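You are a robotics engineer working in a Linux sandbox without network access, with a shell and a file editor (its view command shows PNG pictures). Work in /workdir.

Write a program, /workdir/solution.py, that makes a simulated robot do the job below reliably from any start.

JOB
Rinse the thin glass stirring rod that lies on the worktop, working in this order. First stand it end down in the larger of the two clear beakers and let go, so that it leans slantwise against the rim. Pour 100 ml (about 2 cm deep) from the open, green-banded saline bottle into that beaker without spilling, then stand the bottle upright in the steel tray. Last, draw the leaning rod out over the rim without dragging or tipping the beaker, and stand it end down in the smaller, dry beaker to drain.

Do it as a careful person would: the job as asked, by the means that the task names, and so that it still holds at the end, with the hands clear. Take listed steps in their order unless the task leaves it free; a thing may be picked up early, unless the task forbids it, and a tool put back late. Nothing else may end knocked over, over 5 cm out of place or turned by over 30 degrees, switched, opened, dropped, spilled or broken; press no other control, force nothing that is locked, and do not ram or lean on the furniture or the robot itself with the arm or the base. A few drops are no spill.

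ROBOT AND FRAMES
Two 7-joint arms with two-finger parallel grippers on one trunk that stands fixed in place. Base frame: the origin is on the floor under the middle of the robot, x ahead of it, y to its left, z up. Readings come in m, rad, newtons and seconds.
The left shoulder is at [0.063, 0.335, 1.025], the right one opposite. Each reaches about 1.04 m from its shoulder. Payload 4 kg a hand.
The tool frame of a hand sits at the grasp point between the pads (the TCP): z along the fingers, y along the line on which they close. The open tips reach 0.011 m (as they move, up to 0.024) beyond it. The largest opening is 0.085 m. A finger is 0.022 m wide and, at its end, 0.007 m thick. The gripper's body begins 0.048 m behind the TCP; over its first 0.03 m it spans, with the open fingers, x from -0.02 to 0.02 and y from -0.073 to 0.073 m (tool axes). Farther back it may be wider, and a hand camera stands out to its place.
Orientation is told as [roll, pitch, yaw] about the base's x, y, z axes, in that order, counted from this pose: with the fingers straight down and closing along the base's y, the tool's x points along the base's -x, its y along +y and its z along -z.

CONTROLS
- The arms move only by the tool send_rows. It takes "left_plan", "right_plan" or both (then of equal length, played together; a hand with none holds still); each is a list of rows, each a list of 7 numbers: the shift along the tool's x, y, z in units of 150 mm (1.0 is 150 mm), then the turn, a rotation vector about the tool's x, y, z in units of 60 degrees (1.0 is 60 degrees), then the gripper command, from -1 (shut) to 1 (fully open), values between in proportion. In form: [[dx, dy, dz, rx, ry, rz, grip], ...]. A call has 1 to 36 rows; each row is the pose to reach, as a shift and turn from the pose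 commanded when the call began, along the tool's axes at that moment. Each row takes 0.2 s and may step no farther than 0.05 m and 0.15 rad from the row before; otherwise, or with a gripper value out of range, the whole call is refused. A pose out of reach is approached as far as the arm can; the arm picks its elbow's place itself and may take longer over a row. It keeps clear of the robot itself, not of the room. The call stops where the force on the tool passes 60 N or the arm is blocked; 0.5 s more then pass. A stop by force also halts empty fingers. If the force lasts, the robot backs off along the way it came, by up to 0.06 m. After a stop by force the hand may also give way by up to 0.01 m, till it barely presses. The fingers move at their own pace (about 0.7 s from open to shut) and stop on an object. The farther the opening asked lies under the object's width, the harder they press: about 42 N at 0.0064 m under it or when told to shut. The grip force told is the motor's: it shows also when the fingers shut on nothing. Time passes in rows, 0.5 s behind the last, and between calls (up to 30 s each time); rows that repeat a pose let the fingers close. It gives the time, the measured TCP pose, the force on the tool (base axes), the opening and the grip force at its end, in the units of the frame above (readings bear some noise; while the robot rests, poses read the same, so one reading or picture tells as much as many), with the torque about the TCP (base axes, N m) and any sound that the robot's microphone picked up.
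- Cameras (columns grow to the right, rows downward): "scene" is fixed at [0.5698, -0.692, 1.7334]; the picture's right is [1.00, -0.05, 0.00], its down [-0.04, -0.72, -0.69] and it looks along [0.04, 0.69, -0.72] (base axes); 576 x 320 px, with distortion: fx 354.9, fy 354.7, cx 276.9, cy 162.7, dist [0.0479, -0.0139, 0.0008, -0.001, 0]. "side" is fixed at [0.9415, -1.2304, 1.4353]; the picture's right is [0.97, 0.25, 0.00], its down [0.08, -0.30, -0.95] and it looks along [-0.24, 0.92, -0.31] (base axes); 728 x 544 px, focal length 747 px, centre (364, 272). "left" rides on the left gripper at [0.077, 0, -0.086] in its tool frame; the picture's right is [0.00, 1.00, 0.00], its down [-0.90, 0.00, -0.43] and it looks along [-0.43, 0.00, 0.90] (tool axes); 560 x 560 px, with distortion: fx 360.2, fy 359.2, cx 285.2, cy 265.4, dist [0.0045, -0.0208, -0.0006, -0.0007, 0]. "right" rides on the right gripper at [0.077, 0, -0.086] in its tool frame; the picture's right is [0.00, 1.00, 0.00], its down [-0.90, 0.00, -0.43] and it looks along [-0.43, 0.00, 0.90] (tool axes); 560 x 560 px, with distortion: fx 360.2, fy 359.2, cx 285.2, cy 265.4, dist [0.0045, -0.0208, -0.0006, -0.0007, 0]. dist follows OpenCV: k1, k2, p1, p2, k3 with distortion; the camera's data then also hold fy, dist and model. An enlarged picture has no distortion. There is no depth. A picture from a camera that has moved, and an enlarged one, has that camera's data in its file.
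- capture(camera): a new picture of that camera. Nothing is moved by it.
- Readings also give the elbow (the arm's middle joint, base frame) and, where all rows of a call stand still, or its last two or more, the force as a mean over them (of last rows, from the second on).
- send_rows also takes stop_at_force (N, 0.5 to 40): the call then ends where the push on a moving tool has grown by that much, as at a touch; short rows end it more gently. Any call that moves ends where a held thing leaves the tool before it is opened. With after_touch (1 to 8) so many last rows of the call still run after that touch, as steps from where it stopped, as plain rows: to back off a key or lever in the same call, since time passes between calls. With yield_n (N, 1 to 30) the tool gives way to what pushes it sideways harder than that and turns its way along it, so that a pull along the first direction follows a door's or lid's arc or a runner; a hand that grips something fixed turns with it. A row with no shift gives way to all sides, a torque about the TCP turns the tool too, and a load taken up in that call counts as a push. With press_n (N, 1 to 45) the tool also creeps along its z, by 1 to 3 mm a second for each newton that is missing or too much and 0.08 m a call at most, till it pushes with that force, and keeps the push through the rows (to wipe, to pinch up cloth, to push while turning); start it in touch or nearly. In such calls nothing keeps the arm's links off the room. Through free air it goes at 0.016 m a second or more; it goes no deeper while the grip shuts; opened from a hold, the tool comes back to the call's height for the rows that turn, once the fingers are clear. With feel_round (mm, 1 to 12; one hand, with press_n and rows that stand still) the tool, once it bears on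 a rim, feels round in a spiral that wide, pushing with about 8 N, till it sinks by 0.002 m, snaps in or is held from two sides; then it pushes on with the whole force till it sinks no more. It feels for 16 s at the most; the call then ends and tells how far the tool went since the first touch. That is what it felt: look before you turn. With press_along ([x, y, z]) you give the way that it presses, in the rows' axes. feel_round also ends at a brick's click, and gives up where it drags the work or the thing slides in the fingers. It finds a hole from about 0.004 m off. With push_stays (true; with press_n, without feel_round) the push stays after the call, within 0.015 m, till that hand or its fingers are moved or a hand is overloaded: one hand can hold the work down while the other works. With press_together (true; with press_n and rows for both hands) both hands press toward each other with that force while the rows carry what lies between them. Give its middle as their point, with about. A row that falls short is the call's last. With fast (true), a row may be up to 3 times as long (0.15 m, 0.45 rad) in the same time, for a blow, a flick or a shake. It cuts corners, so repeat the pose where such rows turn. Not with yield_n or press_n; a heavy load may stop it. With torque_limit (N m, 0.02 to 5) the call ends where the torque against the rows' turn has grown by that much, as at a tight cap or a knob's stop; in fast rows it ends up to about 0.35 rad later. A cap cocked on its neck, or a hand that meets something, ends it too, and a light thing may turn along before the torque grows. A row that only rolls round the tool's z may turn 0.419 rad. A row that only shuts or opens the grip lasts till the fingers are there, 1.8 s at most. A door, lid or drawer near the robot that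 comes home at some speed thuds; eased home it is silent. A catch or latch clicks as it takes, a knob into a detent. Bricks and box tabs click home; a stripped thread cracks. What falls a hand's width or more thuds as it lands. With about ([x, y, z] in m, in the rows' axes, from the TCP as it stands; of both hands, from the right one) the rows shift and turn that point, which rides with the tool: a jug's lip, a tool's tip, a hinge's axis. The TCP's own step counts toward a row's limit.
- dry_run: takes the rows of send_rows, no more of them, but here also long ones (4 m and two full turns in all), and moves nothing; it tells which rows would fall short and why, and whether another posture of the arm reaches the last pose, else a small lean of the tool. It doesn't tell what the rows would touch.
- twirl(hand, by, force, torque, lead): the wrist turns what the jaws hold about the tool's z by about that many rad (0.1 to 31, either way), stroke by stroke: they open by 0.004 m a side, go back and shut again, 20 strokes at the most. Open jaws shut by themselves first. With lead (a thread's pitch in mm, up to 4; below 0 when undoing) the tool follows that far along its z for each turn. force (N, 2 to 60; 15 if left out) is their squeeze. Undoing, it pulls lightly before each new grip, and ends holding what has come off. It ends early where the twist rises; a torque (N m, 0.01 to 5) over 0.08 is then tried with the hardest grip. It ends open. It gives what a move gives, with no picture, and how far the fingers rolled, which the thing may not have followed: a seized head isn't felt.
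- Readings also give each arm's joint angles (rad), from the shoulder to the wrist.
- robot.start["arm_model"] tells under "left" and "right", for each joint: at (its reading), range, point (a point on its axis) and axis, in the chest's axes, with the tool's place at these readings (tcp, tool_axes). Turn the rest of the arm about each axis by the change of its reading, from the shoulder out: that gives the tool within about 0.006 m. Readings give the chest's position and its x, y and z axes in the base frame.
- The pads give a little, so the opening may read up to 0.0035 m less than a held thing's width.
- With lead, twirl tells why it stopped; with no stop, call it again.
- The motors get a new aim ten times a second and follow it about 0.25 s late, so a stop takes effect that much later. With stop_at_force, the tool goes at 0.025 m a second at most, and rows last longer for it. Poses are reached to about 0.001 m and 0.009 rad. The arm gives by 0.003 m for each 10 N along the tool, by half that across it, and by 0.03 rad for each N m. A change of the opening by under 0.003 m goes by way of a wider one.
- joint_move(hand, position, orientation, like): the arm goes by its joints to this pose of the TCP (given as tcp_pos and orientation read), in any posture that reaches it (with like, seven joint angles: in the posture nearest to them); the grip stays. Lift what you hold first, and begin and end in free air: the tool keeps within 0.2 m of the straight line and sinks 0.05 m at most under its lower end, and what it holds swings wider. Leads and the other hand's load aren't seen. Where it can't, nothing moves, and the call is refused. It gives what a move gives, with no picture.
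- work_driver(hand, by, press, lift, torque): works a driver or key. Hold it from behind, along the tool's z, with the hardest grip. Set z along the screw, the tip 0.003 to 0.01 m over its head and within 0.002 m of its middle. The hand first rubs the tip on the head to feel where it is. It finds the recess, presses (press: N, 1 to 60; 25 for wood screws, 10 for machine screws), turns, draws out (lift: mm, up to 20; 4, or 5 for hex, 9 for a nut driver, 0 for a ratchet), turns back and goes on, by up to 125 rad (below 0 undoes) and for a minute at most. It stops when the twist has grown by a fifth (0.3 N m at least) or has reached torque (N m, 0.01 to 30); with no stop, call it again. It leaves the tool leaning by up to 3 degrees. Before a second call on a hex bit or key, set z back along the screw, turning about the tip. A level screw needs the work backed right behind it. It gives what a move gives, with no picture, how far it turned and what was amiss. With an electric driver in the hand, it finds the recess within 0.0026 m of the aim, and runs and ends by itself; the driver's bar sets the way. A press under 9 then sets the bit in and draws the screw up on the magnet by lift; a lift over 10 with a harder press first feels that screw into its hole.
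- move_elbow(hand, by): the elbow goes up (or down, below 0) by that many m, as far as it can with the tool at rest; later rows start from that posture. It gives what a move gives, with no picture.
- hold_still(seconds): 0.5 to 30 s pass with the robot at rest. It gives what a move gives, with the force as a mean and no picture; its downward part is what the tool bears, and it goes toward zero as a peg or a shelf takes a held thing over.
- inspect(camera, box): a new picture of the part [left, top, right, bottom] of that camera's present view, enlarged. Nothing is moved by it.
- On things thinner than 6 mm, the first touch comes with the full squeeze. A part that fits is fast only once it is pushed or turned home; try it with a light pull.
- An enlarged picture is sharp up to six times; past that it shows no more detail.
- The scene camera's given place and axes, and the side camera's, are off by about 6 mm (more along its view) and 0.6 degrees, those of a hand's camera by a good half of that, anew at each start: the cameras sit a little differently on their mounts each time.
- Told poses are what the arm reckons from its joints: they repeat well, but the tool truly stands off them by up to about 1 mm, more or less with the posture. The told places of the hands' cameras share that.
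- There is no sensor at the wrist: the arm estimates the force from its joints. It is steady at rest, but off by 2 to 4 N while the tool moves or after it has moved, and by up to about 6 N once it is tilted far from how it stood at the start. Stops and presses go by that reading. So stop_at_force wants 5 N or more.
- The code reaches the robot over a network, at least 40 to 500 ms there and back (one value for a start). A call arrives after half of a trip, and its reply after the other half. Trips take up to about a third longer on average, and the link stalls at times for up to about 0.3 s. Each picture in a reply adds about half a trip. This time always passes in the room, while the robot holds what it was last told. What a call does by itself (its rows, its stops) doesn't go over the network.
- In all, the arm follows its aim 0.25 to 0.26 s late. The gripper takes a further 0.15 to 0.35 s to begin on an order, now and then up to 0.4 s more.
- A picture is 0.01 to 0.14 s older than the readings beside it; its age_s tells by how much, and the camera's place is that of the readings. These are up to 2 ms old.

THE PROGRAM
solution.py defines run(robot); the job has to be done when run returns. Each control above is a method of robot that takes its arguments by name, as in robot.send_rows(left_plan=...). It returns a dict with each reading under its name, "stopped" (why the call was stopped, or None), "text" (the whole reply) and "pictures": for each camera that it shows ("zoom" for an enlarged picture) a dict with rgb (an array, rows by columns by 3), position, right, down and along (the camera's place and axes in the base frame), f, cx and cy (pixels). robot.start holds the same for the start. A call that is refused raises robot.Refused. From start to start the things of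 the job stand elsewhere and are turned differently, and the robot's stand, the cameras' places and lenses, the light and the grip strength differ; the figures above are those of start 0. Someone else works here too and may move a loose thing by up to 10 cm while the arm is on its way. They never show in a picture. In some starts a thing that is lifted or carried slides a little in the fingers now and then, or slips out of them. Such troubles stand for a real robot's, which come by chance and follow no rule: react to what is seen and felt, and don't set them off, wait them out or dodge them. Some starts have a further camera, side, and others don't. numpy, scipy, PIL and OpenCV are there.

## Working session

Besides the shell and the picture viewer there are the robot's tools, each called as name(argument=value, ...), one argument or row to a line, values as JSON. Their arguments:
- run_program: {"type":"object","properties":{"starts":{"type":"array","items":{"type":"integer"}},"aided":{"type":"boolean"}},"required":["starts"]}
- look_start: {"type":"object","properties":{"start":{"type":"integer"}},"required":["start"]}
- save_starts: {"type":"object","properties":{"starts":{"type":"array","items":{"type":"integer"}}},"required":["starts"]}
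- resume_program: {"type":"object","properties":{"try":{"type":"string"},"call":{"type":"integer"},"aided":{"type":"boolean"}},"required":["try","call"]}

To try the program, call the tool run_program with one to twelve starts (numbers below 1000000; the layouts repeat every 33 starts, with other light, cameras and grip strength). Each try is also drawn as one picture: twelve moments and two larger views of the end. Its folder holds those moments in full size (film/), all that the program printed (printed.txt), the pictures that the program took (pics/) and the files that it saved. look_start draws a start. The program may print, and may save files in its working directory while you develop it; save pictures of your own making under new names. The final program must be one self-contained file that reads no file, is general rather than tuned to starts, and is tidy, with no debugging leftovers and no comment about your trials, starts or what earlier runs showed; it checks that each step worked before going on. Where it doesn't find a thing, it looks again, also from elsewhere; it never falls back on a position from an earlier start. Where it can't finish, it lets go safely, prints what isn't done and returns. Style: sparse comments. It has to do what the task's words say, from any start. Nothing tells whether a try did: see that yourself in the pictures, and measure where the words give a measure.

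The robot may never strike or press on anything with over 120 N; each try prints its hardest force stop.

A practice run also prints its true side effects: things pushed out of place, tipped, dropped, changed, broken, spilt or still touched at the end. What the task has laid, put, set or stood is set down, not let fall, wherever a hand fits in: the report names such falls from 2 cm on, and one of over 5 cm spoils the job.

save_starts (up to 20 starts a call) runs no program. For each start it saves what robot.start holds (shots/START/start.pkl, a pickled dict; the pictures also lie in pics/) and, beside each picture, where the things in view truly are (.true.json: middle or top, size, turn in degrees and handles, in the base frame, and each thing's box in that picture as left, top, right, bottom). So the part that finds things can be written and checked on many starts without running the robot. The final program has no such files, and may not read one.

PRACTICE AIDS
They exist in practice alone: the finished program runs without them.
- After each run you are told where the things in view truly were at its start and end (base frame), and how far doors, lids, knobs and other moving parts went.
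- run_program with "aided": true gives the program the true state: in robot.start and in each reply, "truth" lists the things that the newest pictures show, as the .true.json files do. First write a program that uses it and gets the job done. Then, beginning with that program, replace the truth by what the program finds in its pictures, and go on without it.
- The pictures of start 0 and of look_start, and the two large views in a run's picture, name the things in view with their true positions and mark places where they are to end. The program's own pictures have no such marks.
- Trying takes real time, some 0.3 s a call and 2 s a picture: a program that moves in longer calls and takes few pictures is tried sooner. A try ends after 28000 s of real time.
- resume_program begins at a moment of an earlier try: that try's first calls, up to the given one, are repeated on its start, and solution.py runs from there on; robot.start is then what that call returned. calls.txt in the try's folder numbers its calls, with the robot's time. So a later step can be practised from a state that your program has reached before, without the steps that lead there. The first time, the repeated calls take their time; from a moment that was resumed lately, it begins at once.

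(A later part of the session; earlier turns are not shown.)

View /workdir/v/a.png

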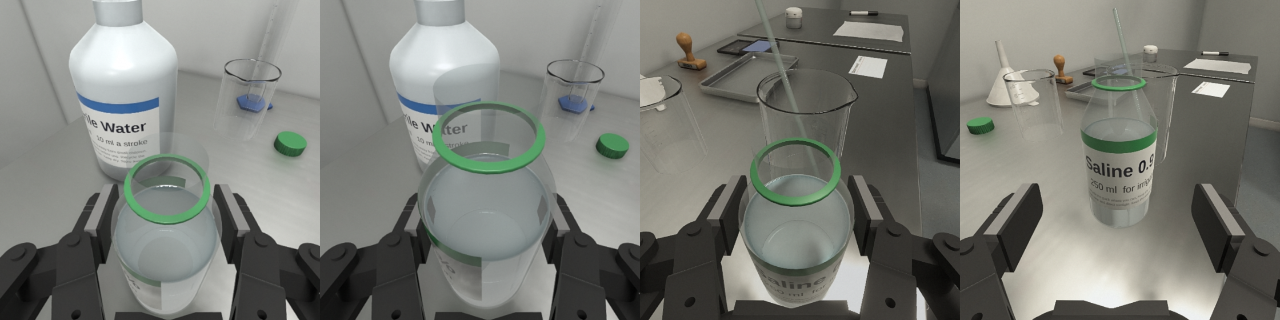

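run_program(
  starts=[30035,30011,30012,30013,30014,30015,30016,30017,30018,30019,30020,30021],
)

```text
start 30035: the program ran to its end; ended at 335 s after 155 calls; force stops 0; side effects: none; picture: runs/030_start30035/film.png
truly, at the start (base frame, m): glass stirring rod middle [0.65, -0.18, 0.873], turned 180.0 degrees; waste beaker middle [0.603, 0.018, 0.927], turned -1.0 degrees; saline bottle middle [0.617, 0.313, 0.941], turned 36.0 degrees; spare steel tray top [0.753, -0.296, 0.873], turned -86.0 degrees; lab beaker middle [0.836, 0.106, 0.917], turned -16.0 degrees
truly, at the end (base frame, m): glass stirring rod middle [0.833, 0.081, 0.959], turned -46.0 degrees; waste beaker middle [0.603, 0.018, 0.927], turned -1.0 degrees; saline bottle middle [0.753, -0.295, 0.945], turned -23.0 degrees; spare steel tray top [0.753, -0.296, 0.873], turned -86.0 degrees; lab beaker middle [0.836, 0.106, 0.917], turned -16.0 degrees; water dispenser pump middle [0.787, 0.26, 1.075], slid to -0.0 (shut 0.0, open 0.024); water dispenser bottle middle [0.8, 0.26, 0.958], turned 180.0 degrees; bottle cap middle [0.92, 0.08, 0.878], turned 180.0 degrees; measuring cylinder middle [1.02, 0.15, 0.995], turned 180.0 degrees; funnel middle [1.0, -0.05, 0.932], turned 180.0 degrees
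truly, parts that move: water dispenser pump slides from 0 (shut) to 24 (open) mm: -0 at the start, -0 to -0 on the way, -0 at the end; right checking bench door turns from 0 (shut) to 108 (open) degrees: 0 at the start, 0 to 0 on the way, 0 at the end; dial turns from 0 (shut) to 355 (open) degrees: 0 at the start, 0 to 0 on the way, 0 at the end
In the beaker: 49 ml
In the beaker: 89 ml
In the beaker: 99 ml
Done

start 30011: the program ran to its end; ended at 284 s after 143 calls; force stops 0; side effects: none; picture: runs/030_start30011/film.png
truly, at the start (base frame, m): glass stirring rod middle [0.65, -0.18, 0.873], turned 180.0 degrees; waste beaker middle [0.64, 0.011, 0.927], turned 76.0 degrees; saline bottle middle [0.675, 0.269, 0.941], turned -20.0 degrees; spare steel tray top [0.746, -0.313, 0.873], turned -86.0 degrees; lab beaker middle [0.832, 0.113, 0.917], turned -171.0 degrees
truly, at the end (base frame, m): glass stirring rod middle [0.846, 0.093, 0.959], turned 47.0 degrees; waste beaker middle [0.639, 0.01, 0.927], turned 77.0 degrees; saline bottle middle [0.748, -0.313, 0.945], turned -82.0 degrees; spare steel tray top [0.746, -0.313, 0.873], turned -86.0 degrees; lab beaker middle [0.832, 0.113, 0.917], turned -171.0 degrees; water dispenser pump middle [0.787, 0.26, 1.075], slid to -0.0 (shut 0.0, open 0.024); water dispenser bottle middle [0.8, 0.26, 0.958], turned 180.0 degrees; bottle cap middle [0.92, 0.08, 0.878], turned 180.0 degrees; measuring cylinder middle [1.02, 0.15, 0.995], turned 180.0 degrees; funnel middle [1.0, -0.05, 0.932], turned 180.0 degrees
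truly, parts that move: water dispenser pump slides from 0 (shut) to 24 (open) mm: -0 at the start, -0 to -0 on the way, -0 at the end; right checking bench door turns from 0 (shut) to 108 (open) degrees: 0 at the start, 0 to 0 on the way, 0 at the end; dial turns from 0 (shut) to 355 (open) degrees: 0 at the start, 0 to 0 on the way, 0 at the end
In the beaker: 56 ml
In the beaker: 98 ml
Done

start 30012: the program ran to its end; ended at 300 s after 143 calls; force stops 0; side effects: none; picture: runs/030_start30012/film.png
truly, at the start (base frame, m): glass stirring rod middle [0.65, -0.13, 0.873], turned 180.0 degrees; waste beaker middle [0.637, 0.141, 0.927], turned -175.0 degrees; saline bottle middle [0.61, 0.033, 0.941], turned -16.0 degrees; spare steel tray top [0.826, -0.126, 0.873], turned 90.0 degrees; lab beaker middle [0.8, 0.181, 0.917], turned 119.0 degrees
truly, at the end (base frame, m): glass stirring rod middle [0.818, 0.167, 0.959], turned 30.0 degrees; waste beaker middle [0.637, 0.141, 0.927], turned -175.0 degrees; saline bottle middle [0.824, -0.126, 0.945], turned -41.0 degrees; spare steel tray top [0.826, -0.126, 0.873], turned 90.0 degrees; lab beaker middle [0.8, 0.181, 0.917], turned 119.0 degrees; water dispenser pump middle [0.787, 0.31, 1.075], slid to -0.0 (shut 0.0, open 0.024); water dispenser bottle middle [0.8, 0.31, 0.958], turned 180.0 degrees; bottle cap middle [0.92, 0.13, 0.878], turned -180.0 degrees; measuring cylinder middle [1.02, 0.2, 0.995], turned -180.0 degrees; funnel middle [1.0, 0.0, 0.932], turned 180.0 degrees; spare steel tray middle [0.826, -0.126, 0.879], turned 90.0 degrees
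truly, parts that move: water dispenser pump slides from 0 (shut) to 24 (open) mm: -0 at the start, -0 to -0 on the way, -0 at the end; right checking bench door turns from 0 (shut) to 108 (open) degrees: 0 at the start, 0 to 0 on the way, 0 at the end
In the beaker: 54 ml
In the beaker: 94 ml
Done

start 30013: the program ran to its end; ended at 336 s after 155 calls; force stops 0; side effects: none; picture: runs/030_start30013/film.png
truly, at the start (base frame, m): glass stirring rod middle [0.7, -0.13, 0.873], turned 180.0 degrees; waste beaker middle [0.627, 0.005, 0.927], turned -67.0 degrees; saline bottle middle [0.889, 0.007, 0.941], turned -58.0 degrees; spare steel tray top [0.843, -0.298, 0.873], turned -99.0 degrees; lab beaker middle [0.864, 0.138, 0.917], turned -56.0 degrees
truly, at the end (base frame, m): glass stirring rod middle [0.869, 0.112, 0.959], turned -17.0 degrees; waste beaker middle [0.627, 0.005, 0.927], turned -67.0 degrees; saline bottle middle [0.844, -0.296, 0.945], turned -99.0 degrees; spare steel tray top [0.843, -0.298, 0.873], turned -99.0 degrees; lab beaker middle [0.864, 0.138, 0.917], turned -56.0 degrees; water dispenser pump middle [0.837, 0.31, 1.075], slid to -0.0 (shut 0.0, open 0.024); water dispenser bottle middle [0.85, 0.31, 0.958], turned 180.0 degrees; bottle cap middle [0.97, 0.13, 0.878], turned 180.0 degrees; measuring cylinder middle [1.07, 0.2, 0.995], turned 180.0 degrees; funnel middle [1.05, 0.0, 0.932], turned 180.0 degrees
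truly, parts that move: water dispenser pump slides from 0 (shut) to 24 (open) mm: -0 at the start, -0 to -0 on the way, -0 at the end; right checking bench door turns from 0 (shut) to 108 (open) degrees: 0 at the start, 0 to 0 on the way, 0 at the end; dial turns from 0 (shut) to 355 (open) degrees: 0 at the start, 0 to 0 on the way, 0 at the end
In the beaker: 52 ml
In the beaker: 90 ml
In the beaker: 97 ml
Done

start 30014: the program ran to its end; ended at 311 s after 155 calls; force stops 0; side effects: none; picture: runs/030_start30014/film.png
truly, at the start (base frame, m): glass stirring rod middle [0.7, -0.13, 0.873], turned 180.0 degrees; waste beaker middle [0.815, -0.01, 0.927], turned 11.0 degrees; saline bottle middle [0.644, 0.277, 0.941], turned 104.0 degrees; spare steel tray top [0.844, -0.196, 0.873], turned 96.0 degrees; lab beaker middle [0.849, 0.127, 0.917], turned 123.0 degrees
truly, at the end (base frame, m): glass stirring rod middle [0.844, 0.153, 0.96], turned 18.0 degrees; waste beaker middle [0.815, -0.01, 0.927], turned 12.0 degrees; saline bottle middle [0.844, -0.193, 0.945], turned 104.0 degrees; spare steel tray top [0.844, -0.196, 0.873], turned 96.0 degrees; lab beaker middle [0.849, 0.127, 0.917], turned 123.0 degrees; water dispenser pump middle [0.837, 0.31, 1.075], slid to -0.0 (shut 0.0, open 0.024); water dispenser bottle middle [0.85, 0.31, 0.958], turned 180.0 degrees; bottle cap middle [0.97, 0.13, 0.878], turned 180.0 degrees; measuring cylinder middle [1.07, 0.2, 0.995], turned 180.0 degrees; funnel middle [1.05, 0.0, 0.932], turned 180.0 degrees
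truly, parts that move: water dispenser pump slides from 0 (shut) to 24 (open) mm: -0 at the start, -0 to -0 on the way, -0 at the end; right checking bench door turns from 0 (shut) to 108 (open) degrees: 0 at the start, 0 to 0 on the way, 0 at the end
In the beaker: 32 ml
In the beaker: 80 ml
In the beaker: 96 ml
Done

start 30015: the program ran to its end; ended at 365 s after 155 calls; force stops 0; side effects: none; picture: runs/030_start30015/film.png
truly, at the start (base frame, m): glass stirring rod middle [0.65, -0.13, 0.873], turned 180.0 degrees; waste beaker middle [0.763, -0.02, 0.927], turned 114.0 degrees; saline bottle middle [0.59, 0.172, 0.941], turned -49.0 degrees; spare steel tray top [0.859, -0.182, 0.873], turned 5.0 degrees; lab beaker middle [0.826, 0.13, 0.917], turned 14.0 degrees
truly, at the end (base frame, m): glass stirring rod middle [0.822, 0.155, 0.959], turned 16.0 degrees; waste beaker middle [0.763, -0.02, 0.927], turned 114.0 degrees; saline bottle middle [0.859, -0.183, 0.945], turned -45.0 degrees; spare steel tray top [0.859, -0.182, 0.873], turned 5.0 degrees; lab beaker middle [0.826, 0.13, 0.917], turned 14.0 degrees; water dispenser pump middle [0.787, 0.31, 1.075], slid to -0.0 (shut 0.0, open 0.024); water dispenser bottle middle [0.8, 0.31, 0.958], turned 180.0 degrees; bottle cap middle [0.92, 0.13, 0.878], turned 180.0 degrees; measuring cylinder middle [1.02, 0.2, 0.995], turned 180.0 degrees; funnel middle [1.0, 0.0, 0.932], turned 180.0 degrees
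truly, parts that move: water dispenser pump slides from 0 (shut) to 24 (open) mm: -0 at the start, -0 to -0 on the way, -0 at the end; right checking bench door turns from 0 (shut) to 108 (open) degrees: 0 at the start, 0 to 0 on the way, 0 at the end
In the beaker: 54 ml
In the beaker: 89 ml
In the beaker: 94 ml
Done

start 30016: the program ran to its end; ended at 373 s after 172 calls; force stops 0; side effects: none; picture: runs/030_start30016/film.png
truly, at the start (base frame, m): glass stirring rod middle [0.65, -0.13, 0.873], turned 180.0 degrees; waste beaker middle [0.748, 0.044, 0.927], turned 164.0 degrees; saline bottle middle [0.558, 0.357, 0.941], turned -164.0 degrees; spare steel tray top [0.778, -0.192, 0.873], turned 178.0 degrees; lab beaker middle [0.791, 0.163, 0.917], turned -146.0 degrees
truly, at the end (base frame, m): glass stirring rod middle [0.777, 0.183, 0.959], turned 48.0 degrees; waste beaker middle [0.748, 0.044, 0.927], turned 164.0 degrees; saline bottle middle [0.774, -0.192, 0.945], turned -165.0 degrees; spare steel tray top [0.778, -0.192, 0.873], turned 178.0 degrees; lab beaker middle [0.791, 0.163, 0.917], turned -146.0 degrees; water dispenser pump middle [0.787, 0.31, 1.075], slid to -0.0 (shut 0.0, open 0.024); water dispenser bottle middle [0.8, 0.31, 0.958], turned 180.0 degrees; bottle cap middle [0.92, 0.13, 0.878], turned -180.0 degrees; measuring cylinder middle [1.02, 0.2, 0.995], turned -180.0 degrees; funnel middle [1.0, 0.0, 0.932], turned 180.0 degrees
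truly, parts that move: water dispenser pump slides from 0 (shut) to 24 (open) mm: -0 at the start, -0 to -0 on the way, -0 at the end; right checking bench door turns from 0 (shut) to 108 (open) degrees: 0 at the start, 0 to 0 on the way, 0 at the end
In the beaker: 53 ml
In the beaker: 85 ml
In the beaker: 93 ml
In the beaker: 98 ml
Done

start 30017: the program ran to its end; ended at 323 s after 155 calls; force stops 0; side effects: none; picture: runs/030_start30017/film.png
truly, at the start (base frame, m): glass stirring rod middle [0.65, -0.13, 0.873], turned 180.0 degrees; waste beaker middle [0.825, 0.028, 0.927], turned -117.0 degrees; saline bottle middle [0.621, 0.333, 0.941], turned -75.0 degrees; spare steel tray top [0.85, -0.172, 0.873], turned -90.0 degrees; lab beaker middle [0.902, 0.209, 0.917], turned -92.0 degrees
truly, at the end (base frame, m): glass stirring rod middle [0.907, 0.184, 0.96], turned -11.0 degrees; waste beaker middle [0.825, 0.027, 0.927], turned -117.0 degrees; saline bottle middle [0.851, -0.171, 0.945], turned -77.0 degrees; spare steel tray top [0.85, -0.172, 0.873], turned -90.0 degrees; lab beaker middle [0.902, 0.209, 0.917], turned -92.0 degrees; water dispenser pump middle [0.787, 0.31, 1.075], slid to -0.0 (shut 0.0, open 0.024); measuring cylinder middle [1.02, 0.2, 0.995], turned 180.0 degrees; water dispenser bottle middle [0.8, 0.31, 0.958], turned 180.0 degrees; bottle cap middle [0.92, 0.13, 0.878], turned 180.0 degrees; funnel middle [1.0, 0.0, 0.932], turned 180.0 degrees; spare steel tray middle [0.85, -0.172, 0.879], turned -90.0 degrees
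truly, parts that move: water dispenser pump slides from 0 (shut) to 24 (open) mm: -0 at the start, -0 to -0 on the way, -0 at the end; right checking bench door turns from 0 (shut) to 108 (open) degrees: 0 at the start, 0 to 0 on the way, 0 at the end
In the beaker: 57 ml
In the beaker: 86 ml
In the beaker: 100 ml
Done

start 30018: the program ran to its end; ended at 293 s after 143 calls; force stops 0; side effects: none; picture: runs/030_start30018/film.png
truly, at the start (base frame, m): glass stirring rod middle [0.65, -0.13, 0.873], turned 180.0 degrees; waste beaker middle [0.763, -0.001, 0.927], turned 32.0 degrees; saline bottle middle [0.584, 0.009, 0.941], turned 33.0 degrees; spare steel tray top [0.797, -0.296, 0.873], turned -86.0 degrees; lab beaker middle [0.786, 0.172, 0.917], turned -64.0 degrees
truly, at the end (base frame, m): glass stirring rod middle [0.799, 0.149, 0.959], turned -2.0 degrees; waste beaker middle [0.763, -0.001, 0.927], turned 32.0 degrees; saline bottle middle [0.799, -0.296, 0.945], turned 68.0 degrees; spare steel tray top [0.797, -0.296, 0.873], turned -86.0 degrees; lab beaker middle [0.786, 0.172, 0.917], turned -64.0 degrees; water dispenser pump middle [0.787, 0.31, 1.075], slid to -0.0 (shut 0.0, open 0.024); water dispenser bottle middle [0.8, 0.31, 0.958], turned 180.0 degrees; bottle cap middle [0.92, 0.13, 0.878], turned 180.0 degrees; measuring cylinder middle [1.02, 0.2, 0.995], turned 180.0 degrees; funnel middle [1.0, 0.0, 0.932], turned 180.0 degrees
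truly, parts that move: water dispenser pump slides from 0 (shut) to 24 (open) mm: -0 at the start, -0 to -0 on the way, -0 at the end; right checking bench door turns from 0 (shut) to 108 (open) degrees: 0 at the start, 0 to 0 on the way, 0 at the end; dial turns from 0 (shut) to 355 (open) degrees: 0 at the start, 0 to 0 on the way, 0 at the end
In the beaker: 57 ml
In the beaker: 95 ml
Done

start 30019: the program ran to its end; ended at 378 s after 154 calls; force stops 0; side effects: none; picture: runs/030_start30019/film.png
truly, at the start (base frame, m): glass stirring rod middle [0.65, -0.18, 0.873], turned 180.0 degrees; waste beaker middle [0.625, 0.018, 0.927], turned 83.0 degrees; saline bottle middle [0.694, 0.263, 0.941], turned -178.0 degrees; spare steel tray top [0.85, -0.222, 0.873], turned -90.0 degrees; lab beaker middle [0.794, 0.082, 0.917], turned -38.0 degrees
truly, at the end (base frame, m): glass stirring rod middle [0.799, 0.057, 0.96], turned -30.0 degrees; waste beaker middle [0.625, 0.018, 0.927], turned 83.0 degrees; saline bottle middle [0.851, -0.223, 0.945], turned -179.0 degrees; spare steel tray top [0.85, -0.222, 0.873], turned -90.0 degrees; lab beaker middle [0.794, 0.082, 0.917], turned -38.0 degrees; water dispenser pump middle [0.787, 0.26, 1.075], slid to -0.0 (shut 0.0, open 0.024); water dispenser bottle middle [0.8, 0.26, 0.958], turned 180.0 degrees; bottle cap middle [0.92, 0.08, 0.878], turned 180.0 degrees; measuring cylinder middle [1.02, 0.15, 0.995], turned 180.0 degrees; funnel middle [1.0, -0.05, 0.932], turned 180.0 degrees; spare steel tray middle [0.85, -0.222, 0.879], turned -90.0 degrees
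truly, parts that move: water dispenser pump slides from 0 (shut) to 24 (open) mm: -0 at the start, -0 to -0 on the way, -0 at the end; right checking bench door turns from 0 (shut) to 108 (open) degrees: 0 at the start, 0 to 0 on the way, 0 at the end
In the beaker: 69 ml
In the beaker: 85 ml
In the beaker: 94 ml
Done

start 30020: the program ran to its end; ended at 430 s after 184 calls; force stops 0; side effects: none; picture: runs/030_start30020/film.png
truly, at the start (base frame, m): glass stirring rod middle [0.7, -0.18, 0.873], turned 180.0 degrees; waste beaker middle [0.741, 0.001, 0.927], turned 7.0 degrees; saline bottle middle [0.672, 0.257, 0.941], turned 13.0 degrees; spare steel tray top [0.833, -0.2, 0.873], turned -170.0 degrees; lab beaker middle [0.84, 0.125, 0.917], turned -132.0 degrees
truly, at the end (base frame, m): glass stirring rod middle [0.85, 0.102, 0.96], turned -9.0 degrees; waste beaker middle [0.741, 0.001, 0.927], turned 7.0 degrees; saline bottle middle [0.832, -0.199, 0.945], turned 15.0 degrees; spare steel tray top [0.833, -0.2, 0.873], turned -170.0 degrees; lab beaker middle [0.84, 0.125, 0.917], turned -132.0 degrees; water dispenser pump middle [0.837, 0.26, 1.075], slid to -0.0 (shut 0.0, open 0.024); water dispenser bottle middle [0.85, 0.26, 0.958], turned 180.0 degrees; bottle cap middle [0.97, 0.08, 0.878], turned 180.0 degrees; measuring cylinder middle [1.07, 0.15, 0.995], turned 180.0 degrees; funnel middle [1.05, -0.05, 0.932], turned 180.0 degrees; spare steel tray middle [0.833, -0.2, 0.879], turned -170.0 degrees
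truly, parts that move: water dispenser pump slides from 0 (shut) to 24 (open) mm: -0 at the start, -0 to -0 on the way, -0 at the end; right checking bench door turns from 0 (shut) to 108 (open) degrees: 0 at the start, 0 to 0 on the way, 0 at the end
Could not pour the saline: the level was not seen
In the beaker: 64 ml
In the beaker: 75 ml
In the beaker: 102 ml
Done

start 30021: the program ran to its end; ended at 449 s after 199 calls; force stops 0; side effects: none; picture: runs/030_start30021/film.png
truly, at the start (base frame, m): glass stirring rod middle [0.7, -0.23, 0.873], turned 180.0 degrees; waste beaker middle [0.769, -0.118, 0.927], turned -174.0 degrees; saline bottle middle [0.647, 0.001, 0.941], turned 102.0 degrees; spare steel tray top [0.9, -0.272, 0.873], turned -90.0 degrees; lab beaker middle [0.869, 0.028, 0.917], turned -21.0 degrees
truly, at the end (base frame, m): glass stirring rod middle [0.866, 0.004, 0.959], turned -35.0 degrees; waste beaker middle [0.769, -0.115, 0.927], turned -177.0 degrees; saline bottle middle [0.896, -0.264, 0.945], turned 105.0 degrees; spare steel tray top [0.9, -0.272, 0.873], turned -90.0 degrees; lab beaker middle [0.869, 0.028, 0.917], turned -21.0 degrees; water dispenser pump middle [0.837, 0.21, 1.075], slid to -0.0 (shut 0.0, open 0.024); water dispenser bottle middle [0.85, 0.21, 0.958], turned 180.0 degrees; bottle cap middle [0.97, 0.03, 0.878], turned 180.0 degrees; measuring cylinder middle [1.07, 0.1, 0.995], turned 180.0 degrees; funnel middle [1.05, -0.1, 0.932], turned 180.0 degrees; spare steel tray middle [0.9, -0.272, 0.879], turned -90.0 degrees
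truly, parts that move: water dispenser pump slides from 0 (shut) to 24 (open) mm: -0 at the start, -0 to -0 on the way, -0 at the end; right checking bench door turns from 0 (shut) to 108 (open) degrees: 0 at the start, 0 to 0 on the way, 0 at the end
Could not pour the saline: the bottle slid in the fingers
Could not pour the saline: the bottle slid in the fingers
In the beaker: 52 ml
In the beaker: 85 ml
In the beaker: 104 ml
Done
```

```bash
cd /workdir && python lev2.py '030_*' && python - <<'E'
import glob,cv2,numpy as np
ims=[]
for n in (30021,):
    fs=[];last=None
    for f in sorted(glob.glob(f'runs/030_start{n}/pics/*_right.png')+glob.glob(f'runs/030_start{n}/pics/*_left.png')):
        im=cv2.imread(f).astype(float); g=(im[...,1]-(im[...,0]+im[...,2])/2)>25
        if g.sum()>3000:
            if last is None or (g&last).sum()/min(g.sum(),last.sum())<.7: fs.append(f)
            last=g
    print([f[-13:] for f in fs]); ims+=[cv2.resize(cv2.imread(f),(200,200)) for f in fs[:8]]
cv2.imwrite('v/b.png',np.hstack(ims))
E
```

```text
['077_right.png', '103_right.png', '128_right.png', '184_right.png']
```

View /workdir/v/a.png

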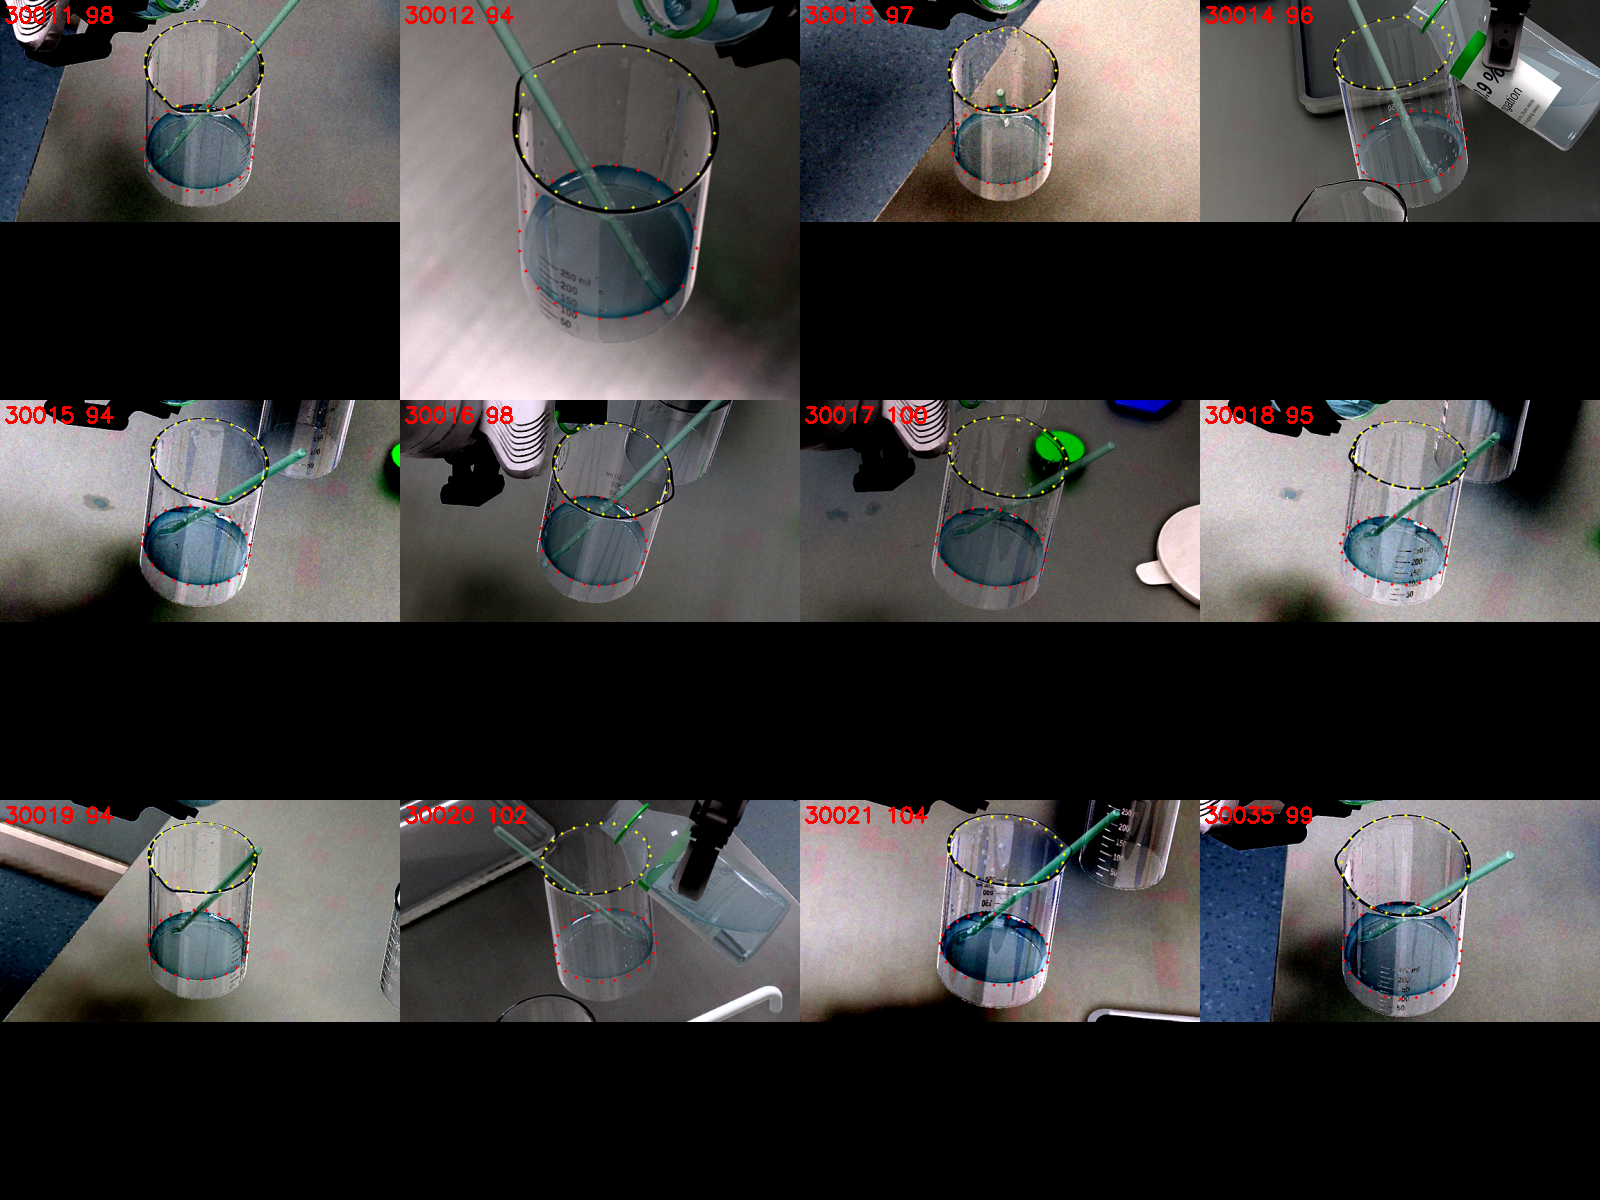

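View /workdir/v/b.png

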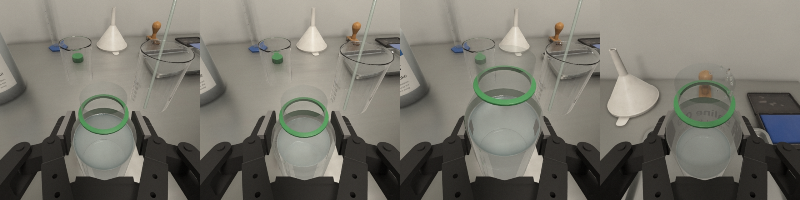

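```bash
cd /workdir && cmp solution.py final_candidate2.py && echo same && wc -l solution.py && grep -n "open(\|truth\|imwrite\|pickle\|np.load\|np.save" solution.py
```

```text
same
1541 solution.py
```

run_program(
  starts=[30022,30023,30024,30025,30026,30027,30028,30029,30030,30031,30032],
)

```text
start 30022: the program ran to its end; ended at 291 s after 143 calls; force stops 0; side effects: none; picture: runs/031_start30022/film.png
truly, at the start (base frame, m): glass stirring rod middle [0.65, -0.13, 0.873], turned 180.0 degrees; waste beaker middle [0.745, 0.036, 0.927], turned -129.0 degrees; saline bottle middle [0.582, 0.192, 0.941], turned 149.0 degrees; spare steel tray top [0.765, -0.211, 0.873], turned 68.0 degrees; lab beaker middle [0.804, 0.197, 0.917], turned -29.0 degrees
truly, at the end (base frame, m): glass stirring rod middle [0.818, 0.175, 0.959], turned 1.0 degrees; waste beaker middle [0.745, 0.036, 0.927], turned -129.0 degrees; saline bottle middle [0.767, -0.213, 0.945], turned 127.0 degrees; spare steel tray top [0.765, -0.211, 0.873], turned 68.0 degrees; lab beaker middle [0.804, 0.197, 0.917], turned -29.0 degrees; water dispenser pump middle [0.787, 0.31, 1.075], slid to -0.0 (shut 0.0, open 0.024); water dispenser bottle middle [0.8, 0.31, 0.958], turned 180.0 degrees; bottle cap middle [0.92, 0.13, 0.878], turned 180.0 degrees; measuring cylinder middle [1.02, 0.2, 0.995], turned 180.0 degrees; funnel middle [1.0, 0.0, 0.932], turned 180.0 degrees
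truly, parts that move: water dispenser pump slides from 0 (shut) to 24 (open) mm: -0 at the start, -0 to -0 on the way, -0 at the end; right checking bench door turns from 0 (shut) to 108 (open) degrees: 0 at the start, 0 to 0 on the way, 0 at the end
In the beaker: 55 ml
In the beaker: 94 ml
Done

start 30023: the program ran to its end; ended at 360 s after 179 calls; force stops 0; side effects: none; picture: runs/031_start30023/film.png
truly, at the start (base frame, m): glass stirring rod middle [0.65, -0.13, 0.873], turned 180.0 degrees; waste beaker middle [0.588, 0.117, 0.927], turned 15.0 degrees; saline bottle middle [0.64, 0.227, 0.941], turned -46.0 degrees; spare steel tray top [0.85, -0.172, 0.873], turned -90.0 degrees; lab beaker middle [0.815, 0.18, 0.917], turned -25.0 degrees
truly, at the end (base frame, m): glass stirring rod middle [0.832, 0.16, 0.959], turned 18.0 degrees; waste beaker middle [0.588, 0.117, 0.927], turned 15.0 degrees; saline bottle middle [0.85, -0.175, 0.945], turned -6.0 degrees; spare steel tray top [0.85, -0.172, 0.873], turned -90.0 degrees; lab beaker middle [0.815, 0.18, 0.917], turned -25.0 degrees; water dispenser pump middle [0.787, 0.31, 1.075], slid to -0.0 (shut 0.0, open 0.024); water dispenser bottle middle [0.8, 0.31, 0.958], turned 180.0 degrees; bottle cap middle [0.92, 0.13, 0.878], turned 180.0 degrees; measuring cylinder middle [1.02, 0.2, 0.995], turned 180.0 degrees; funnel middle [1.0, 0.0, 0.932], turned 180.0 degrees; spare steel tray middle [0.85, -0.172, 0.879], turned -90.0 degrees
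truly, parts that move: water dispenser pump slides from 0 (shut) to 24 (open) mm: -0 at the start, -0 to -0 on the way, -0 at the end; right checking bench door turns from 0 (shut) to 108 (open) degrees: 0 at the start, 0 to 0 on the way, 0 at the end
In the beaker: 47 ml
In the beaker: 84 ml
In the beaker: 101 ml
Could not stand the bottle in the tray: the tray was not seen
Done

start 30024: the program ran to its end; ended at 332 s after 155 calls; force stops 0; side effects: none; picture: runs/031_start30024/film.png
truly, at the start (base frame, m): glass stirring rod middle [0.65, -0.18, 0.873], turned 180.0 degrees; waste beaker middle [0.674, -0.005, 0.927], turned 139.0 degrees; saline bottle middle [0.677, 0.233, 0.941], turned 128.0 degrees; spare steel tray top [0.85, -0.222, 0.873], turned -90.0 degrees; lab beaker middle [0.79, 0.122, 0.917], turned 174.0 degrees
truly, at the end (base frame, m): glass stirring rod middle [0.791, 0.097, 0.96], turned -27.0 degrees; waste beaker middle [0.674, -0.005, 0.927], turned 139.0 degrees; saline bottle middle [0.852, -0.221, 0.945], turned 134.0 degrees; spare steel tray top [0.85, -0.222, 0.873], turned -90.0 degrees; lab beaker middle [0.79, 0.122, 0.917], turned 174.0 degrees; water dispenser pump middle [0.787, 0.26, 1.075], slid to -0.0 (shut 0.0, open 0.024); water dispenser bottle middle [0.8, 0.26, 0.958], turned 180.0 degrees; bottle cap middle [0.92, 0.08, 0.878], turned 180.0 degrees; measuring cylinder middle [1.02, 0.15, 0.995], turned 180.0 degrees; funnel middle [1.0, -0.05, 0.932], turned 180.0 degrees; spare steel tray middle [0.85, -0.222, 0.879], turned -90.0 degrees
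truly, parts that move: water dispenser pump slides from 0 (shut) to 24 (open) mm: -0 at the start, -0 to -0 on the way, -0 at the end; right checking bench door turns from 0 (shut) to 108 (open) degrees: 0 at the start, 0 to 0 on the way, 0 at the end
In the beaker: 56 ml
In the beaker: 93 ml
In the beaker: 101 ml
Done

start 30025: the program ran to its end; ended at 327 s after 153 calls; force stops 0; side effects: none; picture: runs/031_start30025/film.png
truly, at the start (base frame, m): glass stirring rod middle [0.65, -0.23, 0.873], turned 180.0 degrees; waste beaker middle [0.594, -0.041, 0.927], turned 94.0 degrees; saline bottle middle [0.653, 0.283, 0.941], turned -176.0 degrees; spare steel tray top [0.787, -0.292, 0.873], turned 103.0 degrees; lab beaker middle [0.793, 0.088, 0.917], turned 100.0 degrees
truly, at the end (base frame, m): glass stirring rod middle [0.779, 0.069, 0.959], turned -41.0 degrees; waste beaker middle [0.594, -0.042, 0.927], turned 95.0 degrees; saline bottle middle [0.785, -0.292, 0.945], turned 164.0 degrees; spare steel tray top [0.787, -0.292, 0.873], turned 103.0 degrees; lab beaker middle [0.793, 0.088, 0.917], turned 100.0 degrees; water dispenser pump middle [0.787, 0.21, 1.075], slid to -0.0 (shut 0.0, open 0.024); water dispenser bottle middle [0.8, 0.21, 0.958], turned 180.0 degrees; bottle cap middle [0.92, 0.03, 0.878], turned 180.0 degrees; measuring cylinder middle [1.02, 0.1, 0.995], turned 180.0 degrees; funnel middle [1.0, -0.1, 0.932], turned 180.0 degrees
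truly, parts that move: water dispenser pump slides from 0 (shut) to 24 (open) mm: -0 at the start, -0 to -0 on the way, -0 at the end; right checking bench door turns from 0 (shut) to 108 (open) degrees: 0 at the start, 0 to 0 on the way, 0 at the end
In the beaker: 72 ml
In the beaker: 91 ml
In the beaker: 100 ml
Done

start 30026: the program ran to its end; ended at 413 s after 189 calls; force stops 0; side effects: none; picture: runs/031_start30026/film.png
truly, at the start (base frame, m): glass stirring rod middle [0.65, -0.23, 0.873], turned 180.0 degrees; waste beaker middle [0.746, -0.085, 0.927], turned 174.0 degrees; saline bottle middle [0.641, -0.026, 0.941], turned 124.0 degrees; spare steel tray top [0.81, -0.25, 0.873], turned -88.0 degrees; lab beaker middle [0.803, 0.025, 0.917], turned 17.0 degrees
truly, at the end (base frame, m): glass stirring rod middle [0.816, 0.004, 0.96], turned -27.0 degrees; waste beaker middle [0.746, -0.084, 0.927], turned 174.0 degrees; saline bottle middle [0.801, -0.256, 0.945], turned 156.0 degrees; spare steel tray top [0.81, -0.25, 0.873], turned -88.0 degrees; lab beaker middle [0.803, 0.025, 0.917], turned 17.0 degrees; water dispenser pump middle [0.787, 0.21, 1.075], slid to -0.0 (shut 0.0, open 0.024); water dispenser bottle middle [0.8, 0.21, 0.958], turned 180.0 degrees; bottle cap middle [0.92, 0.03, 0.878], turned 180.0 degrees; measuring cylinder middle [1.02, 0.1, 0.995], turned 180.0 degrees; funnel middle [1.0, -0.1, 0.932], turned 180.0 degrees; spare steel tray middle [0.81, -0.25, 0.879], turned -88.0 degrees
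truly, parts that move: water dispenser pump slides from 0 (shut) to 24 (open) mm: -0 at the start, -0 to -0 on the way, -0 at the end; right checking bench door turns from 0 (shut) to 108 (open) degrees: 0 at the start, 0 to 0 on the way, 0 at the end
In the beaker: 57 ml
In the beaker: 89 ml
In the beaker: 88 ml
In the beaker: 90 ml
In the beaker: 91 ml
In the beaker: 96 ml
Done

start 30027: the program ran to its end; ended at 300 s after 143 calls; force stops 0; side effects: none; picture: runs/031_start30027/film.png
truly, at the start (base frame, m): glass stirring rod middle [0.65, -0.18, 0.873], turned 180.0 degrees; waste beaker middle [0.728, -0.042, 0.927], turned -133.0 degrees; saline bottle middle [0.696, 0.1, 0.941], turned -168.0 degrees; spare steel tray top [0.85, -0.222, 0.873], turned -90.0 degrees; lab beaker middle [0.8, 0.075, 0.917], turned -10.0 degrees
truly, at the end (base frame, m): glass stirring rod middle [0.806, 0.05, 0.96], turned -32.0 degrees; waste beaker middle [0.728, -0.042, 0.927], turned -133.0 degrees; saline bottle middle [0.852, -0.222, 0.945], turned -168.0 degrees; spare steel tray top [0.85, -0.222, 0.873], turned -90.0 degrees; lab beaker middle [0.8, 0.075, 0.917], turned -10.0 degrees; water dispenser pump middle [0.787, 0.26, 1.075], slid to -0.0 (shut 0.0, open 0.024); water dispenser bottle middle [0.8, 0.26, 0.958], turned 180.0 degrees; bottle cap middle [0.92, 0.08, 0.878], turned 180.0 degrees; measuring cylinder middle [1.02, 0.15, 0.995], turned 180.0 degrees; funnel middle [1.0, -0.05, 0.932], turned 180.0 degrees; spare steel tray middle [0.85, -0.222, 0.879], turned -90.0 degrees
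truly, parts that move: water dispenser pump slides from 0 (shut) to 24 (open) mm: -0 at the start, -0 to -0 on the way, -0 at the end; right checking bench door turns from 0 (shut) to 108 (open) degrees: 0 at the start, 0 to 0 on the way, 0 at the end
In the beaker: 52 ml
In the beaker: 95 ml
Done

start 30028: the program ran to its end; ended at 288 s after 155 calls; force stops 0; side effects: none; picture: runs/031_start30028/film.png
truly, at the start (base frame, m): glass stirring rod middle [0.65, -0.23, 0.873], turned 180.0 degrees; waste beaker middle [0.772, -0.08, 0.927], turned 180.0 degrees; saline bottle middle [0.642, 0.13, 0.941], turned -96.0 degrees; spare steel tray top [0.85, -0.272, 0.873], turned -90.0 degrees; lab beaker middle [0.819, 0.032, 0.917], turned -75.0 degrees
truly, at the end (base frame, m): glass stirring rod middle [0.824, 0.055, 0.959], turned 47.0 degrees; waste beaker middle [0.772, -0.081, 0.927], turned -180.0 degrees; saline bottle middle [0.852, -0.27, 0.945], turned -75.0 degrees; spare steel tray top [0.85, -0.272, 0.873], turned -90.0 degrees; lab beaker middle [0.819, 0.032, 0.917], turned -75.0 degrees; water dispenser pump middle [0.787, 0.21, 1.075], slid to -0.0 (shut 0.0, open 0.024); water dispenser bottle middle [0.8, 0.21, 0.958], turned 180.0 degrees; measuring cylinder middle [1.02, 0.1, 0.995], turned 180.0 degrees; bottle cap middle [0.92, 0.03, 0.878], turned 180.0 degrees; funnel middle [1.0, -0.1, 0.932], turned 180.0 degrees
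truly, parts that move: water dispenser pump slides from 0 (shut) to 24 (open) mm: -0 at the start, -0 to -0 on the way, -0 at the end; right checking bench door turns from 0 (shut) to 108 (open) degrees: 0 at the start, 0 to 0 on the way, 0 at the end
Could not find the things: joint_move was refused: it found no way there; nothing moved
In the beaker: 59 ml
In the beaker: 97 ml
Done

start 30029: the program ran to its end; ended at 376 s after 161 calls; force stops 0; side effects: none; picture: runs/031_start30029/film.png
truly, at the start (base frame, m): glass stirring rod middle [0.65, -0.18, 0.873], turned 180.0 degrees; waste beaker middle [0.743, -0.021, 0.927], turned -137.0 degrees; saline bottle middle [0.709, 0.112, 0.941], turned -164.0 degrees; spare steel tray top [0.821, -0.207, 0.873], turned -175.0 degrees; lab beaker middle [0.836, 0.142, 0.917], turned -18.0 degrees
truly, at the end (base frame, m): glass stirring rod middle [0.856, 0.125, 0.959], turned 9.0 degrees; waste beaker middle [0.744, -0.021, 0.927], turned -137.0 degrees; saline bottle middle [0.822, -0.207, 0.945], turned -165.0 degrees; spare steel tray top [0.821, -0.207, 0.873], turned -175.0 degrees; lab beaker middle [0.836, 0.142, 0.917], turned -18.0 degrees; water dispenser pump middle [0.787, 0.26, 1.075], slid to -0.0 (shut 0.0, open 0.024); water dispenser bottle middle [0.8, 0.26, 0.958], turned 180.0 degrees; measuring cylinder middle [1.02, 0.15, 0.995], turned 180.0 degrees; bottle cap middle [0.92, 0.08, 0.878], turned 180.0 degrees; funnel middle [1.0, -0.05, 0.932], turned 180.0 degrees; spare steel tray middle [0.821, -0.207, 0.879], turned -175.0 degrees
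truly, parts that move: water dispenser pump slides from 0 (shut) to 24 (open) mm: -0 at the start, -0 to -0 on the way, -0 at the end; right checking bench door turns from 0 (shut) to 108 (open) degrees: 0 at the start, 0 to 0 on the way, 0 at the end
Could not pour the saline: joint_move was refused: it found no way there; nothing moved
In the beaker: 64 ml
In the beaker: 93 ml
In the beaker: 97 ml
Done

start 30030: the program ran to its end; ended at 301 s after 155 calls; force stops 0; side effects: none; picture: runs/031_start30030/film.png
truly, at the start (base frame, m): glass stirring rod middle [0.7, -0.18, 0.873], turned 180.0 degrees; waste beaker middle [0.769, 0.0, 0.927], turned -178.0 degrees; saline bottle middle [0.888, -0.064, 0.941], turned -154.0 degrees; spare steel tray top [0.9, -0.222, 0.873], turned -90.0 degrees; lab beaker middle [0.962, 0.148, 0.917], turned 2.0 degrees
truly, at the end (base frame, m): glass stirring rod middle [0.964, 0.122, 0.959], turned 7.0 degrees; waste beaker middle [0.769, 0.0, 0.927], turned -178.0 degrees; saline bottle middle [0.901, -0.217, 0.945], turned 177.0 degrees; spare steel tray top [0.9, -0.222, 0.873], turned -90.0 degrees; lab beaker middle [0.962, 0.148, 0.917], turned 2.0 degrees; water dispenser pump middle [0.837, 0.26, 1.075], slid to -0.0 (shut 0.0, open 0.024); measuring cylinder middle [1.07, 0.15, 0.995], turned 180.0 degrees; water dispenser bottle middle [0.85, 0.26, 0.958], turned 180.0 degrees; bottle cap middle [0.97, 0.08, 0.878], turned 180.0 degrees; funnel middle [1.05, -0.05, 0.932], turned 180.0 degrees; spare steel tray middle [0.9, -0.222, 0.879], turned -90.0 degrees
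truly, parts that move: water dispenser pump slides from 0 (shut) to 24 (open) mm: -0 at the start, -0 to -0 on the way, -0 at the end; right checking bench door turns from 0 (shut) to 108 (open) degrees: 0 at the start, 0 to 0 on the way, 0 at the end
In the beaker: 66 ml
In the beaker: 90 ml
In the beaker: 95 ml
Done

start 30031: the program ran to its end; ended at 346 s after 154 calls; force stops 0; side effects: none; picture: runs/031_start30031/film.png
truly, at the start (base frame, m): glass stirring rod middle [0.65, -0.13, 0.873], turned 180.0 degrees; waste beaker middle [0.663, 0.051, 0.927], turned 155.0 degrees; saline bottle middle [0.73, 0.182, 0.941], turned 17.0 degrees; spare steel tray top [0.85, -0.172, 0.873], turned -90.0 degrees; lab beaker middle [0.822, 0.17, 0.917], turned 180.0 degrees
truly, at the end (base frame, m): glass stirring rod middle [0.839, 0.154, 0.96], turned -3.0 degrees; waste beaker middle [0.663, 0.051, 0.927], turned 155.0 degrees; saline bottle middle [0.852, -0.172, 0.945], turned 17.0 degrees; spare steel tray top [0.85, -0.172, 0.873], turned -90.0 degrees; lab beaker middle [0.822, 0.17, 0.917], turned 180.0 degrees; water dispenser pump middle [0.787, 0.31, 1.075], slid to -0.0 (shut 0.0, open 0.024); water dispenser bottle middle [0.8, 0.31, 0.958], turned 180.0 degrees; measuring cylinder middle [1.02, 0.2, 0.995], turned 180.0 degrees; bottle cap middle [0.92, 0.13, 0.878], turned 180.0 degrees; funnel middle [1.0, 0.0, 0.932], turned 180.0 degrees; spare steel tray middle [0.85, -0.172, 0.879], turned -90.0 degrees; rubber stamp middle [1.02, -0.17, 0.909], turned 180.0 degrees
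truly, parts that move: water dispenser pump slides from 0 (shut) to 24 (open) mm: -0 at the start, -0 to -0 on the way, -0 at the end; right checking bench door turns from 0 (shut) to 108 (open) degrees: 0 at the start, 0 to 0 on the way, 0 at the end
In the beaker: 67 ml
In the beaker: 89 ml
In the beaker: 99 ml
Done

start 30032: the program ran to its end; ended at 318 s after 155 calls; force stops 0; side effects: none; picture: runs/031_start30032/film.png
truly, at the start (base frame, m): glass stirring rod middle [0.7, -0.13, 0.873], turned 180.0 degrees; waste beaker middle [0.735, 0.123, 0.927], turned -68.0 degrees; saline bottle middle [0.666, 0.248, 0.941], turned 153.0 degrees; spare steel tray top [0.837, -0.318, 0.873], turned 98.0 degrees; lab beaker middle [0.856, 0.19, 0.917], turned -13.0 degrees
truly, at the end (base frame, m): glass stirring rod middle [0.876, 0.172, 0.959], turned 26.0 degrees; waste beaker middle [0.735, 0.123, 0.927], turned -68.0 degrees; saline bottle middle [0.841, -0.315, 0.945], turned 152.0 degrees; spare steel tray top [0.837, -0.318, 0.873], turned 98.0 degrees; lab beaker middle [0.856, 0.19, 0.917], turned -13.0 degrees; water dispenser pump middle [0.837, 0.31, 1.075], slid to -0.0 (shut 0.0, open 0.024); water dispenser bottle middle [0.85, 0.31, 0.958], turned 180.0 degrees; bottle cap middle [0.97, 0.13, 0.878], turned 180.0 degrees; measuring cylinder middle [1.07, 0.2, 0.995], turned 180.0 degrees; funnel middle [1.05, 0.0, 0.932], turned 180.0 degrees
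truly, parts that move: water dispenser pump slides from 0 (shut) to 24 (open) mm: -0 at the start, -0 to -0 on the way, -0 at the end; right checking bench door turns from 0 (shut) to 108 (open) degrees: 0 at the start, 0 to 0 on the way, 0 at the end; dial turns from 0 (shut) to 355 (open) degrees: 0 at the start, 0 to 0 on the way, 0 at the end
In the beaker: 50 ml
In the beaker: 91 ml
In the beaker: 99 ml
Done
```

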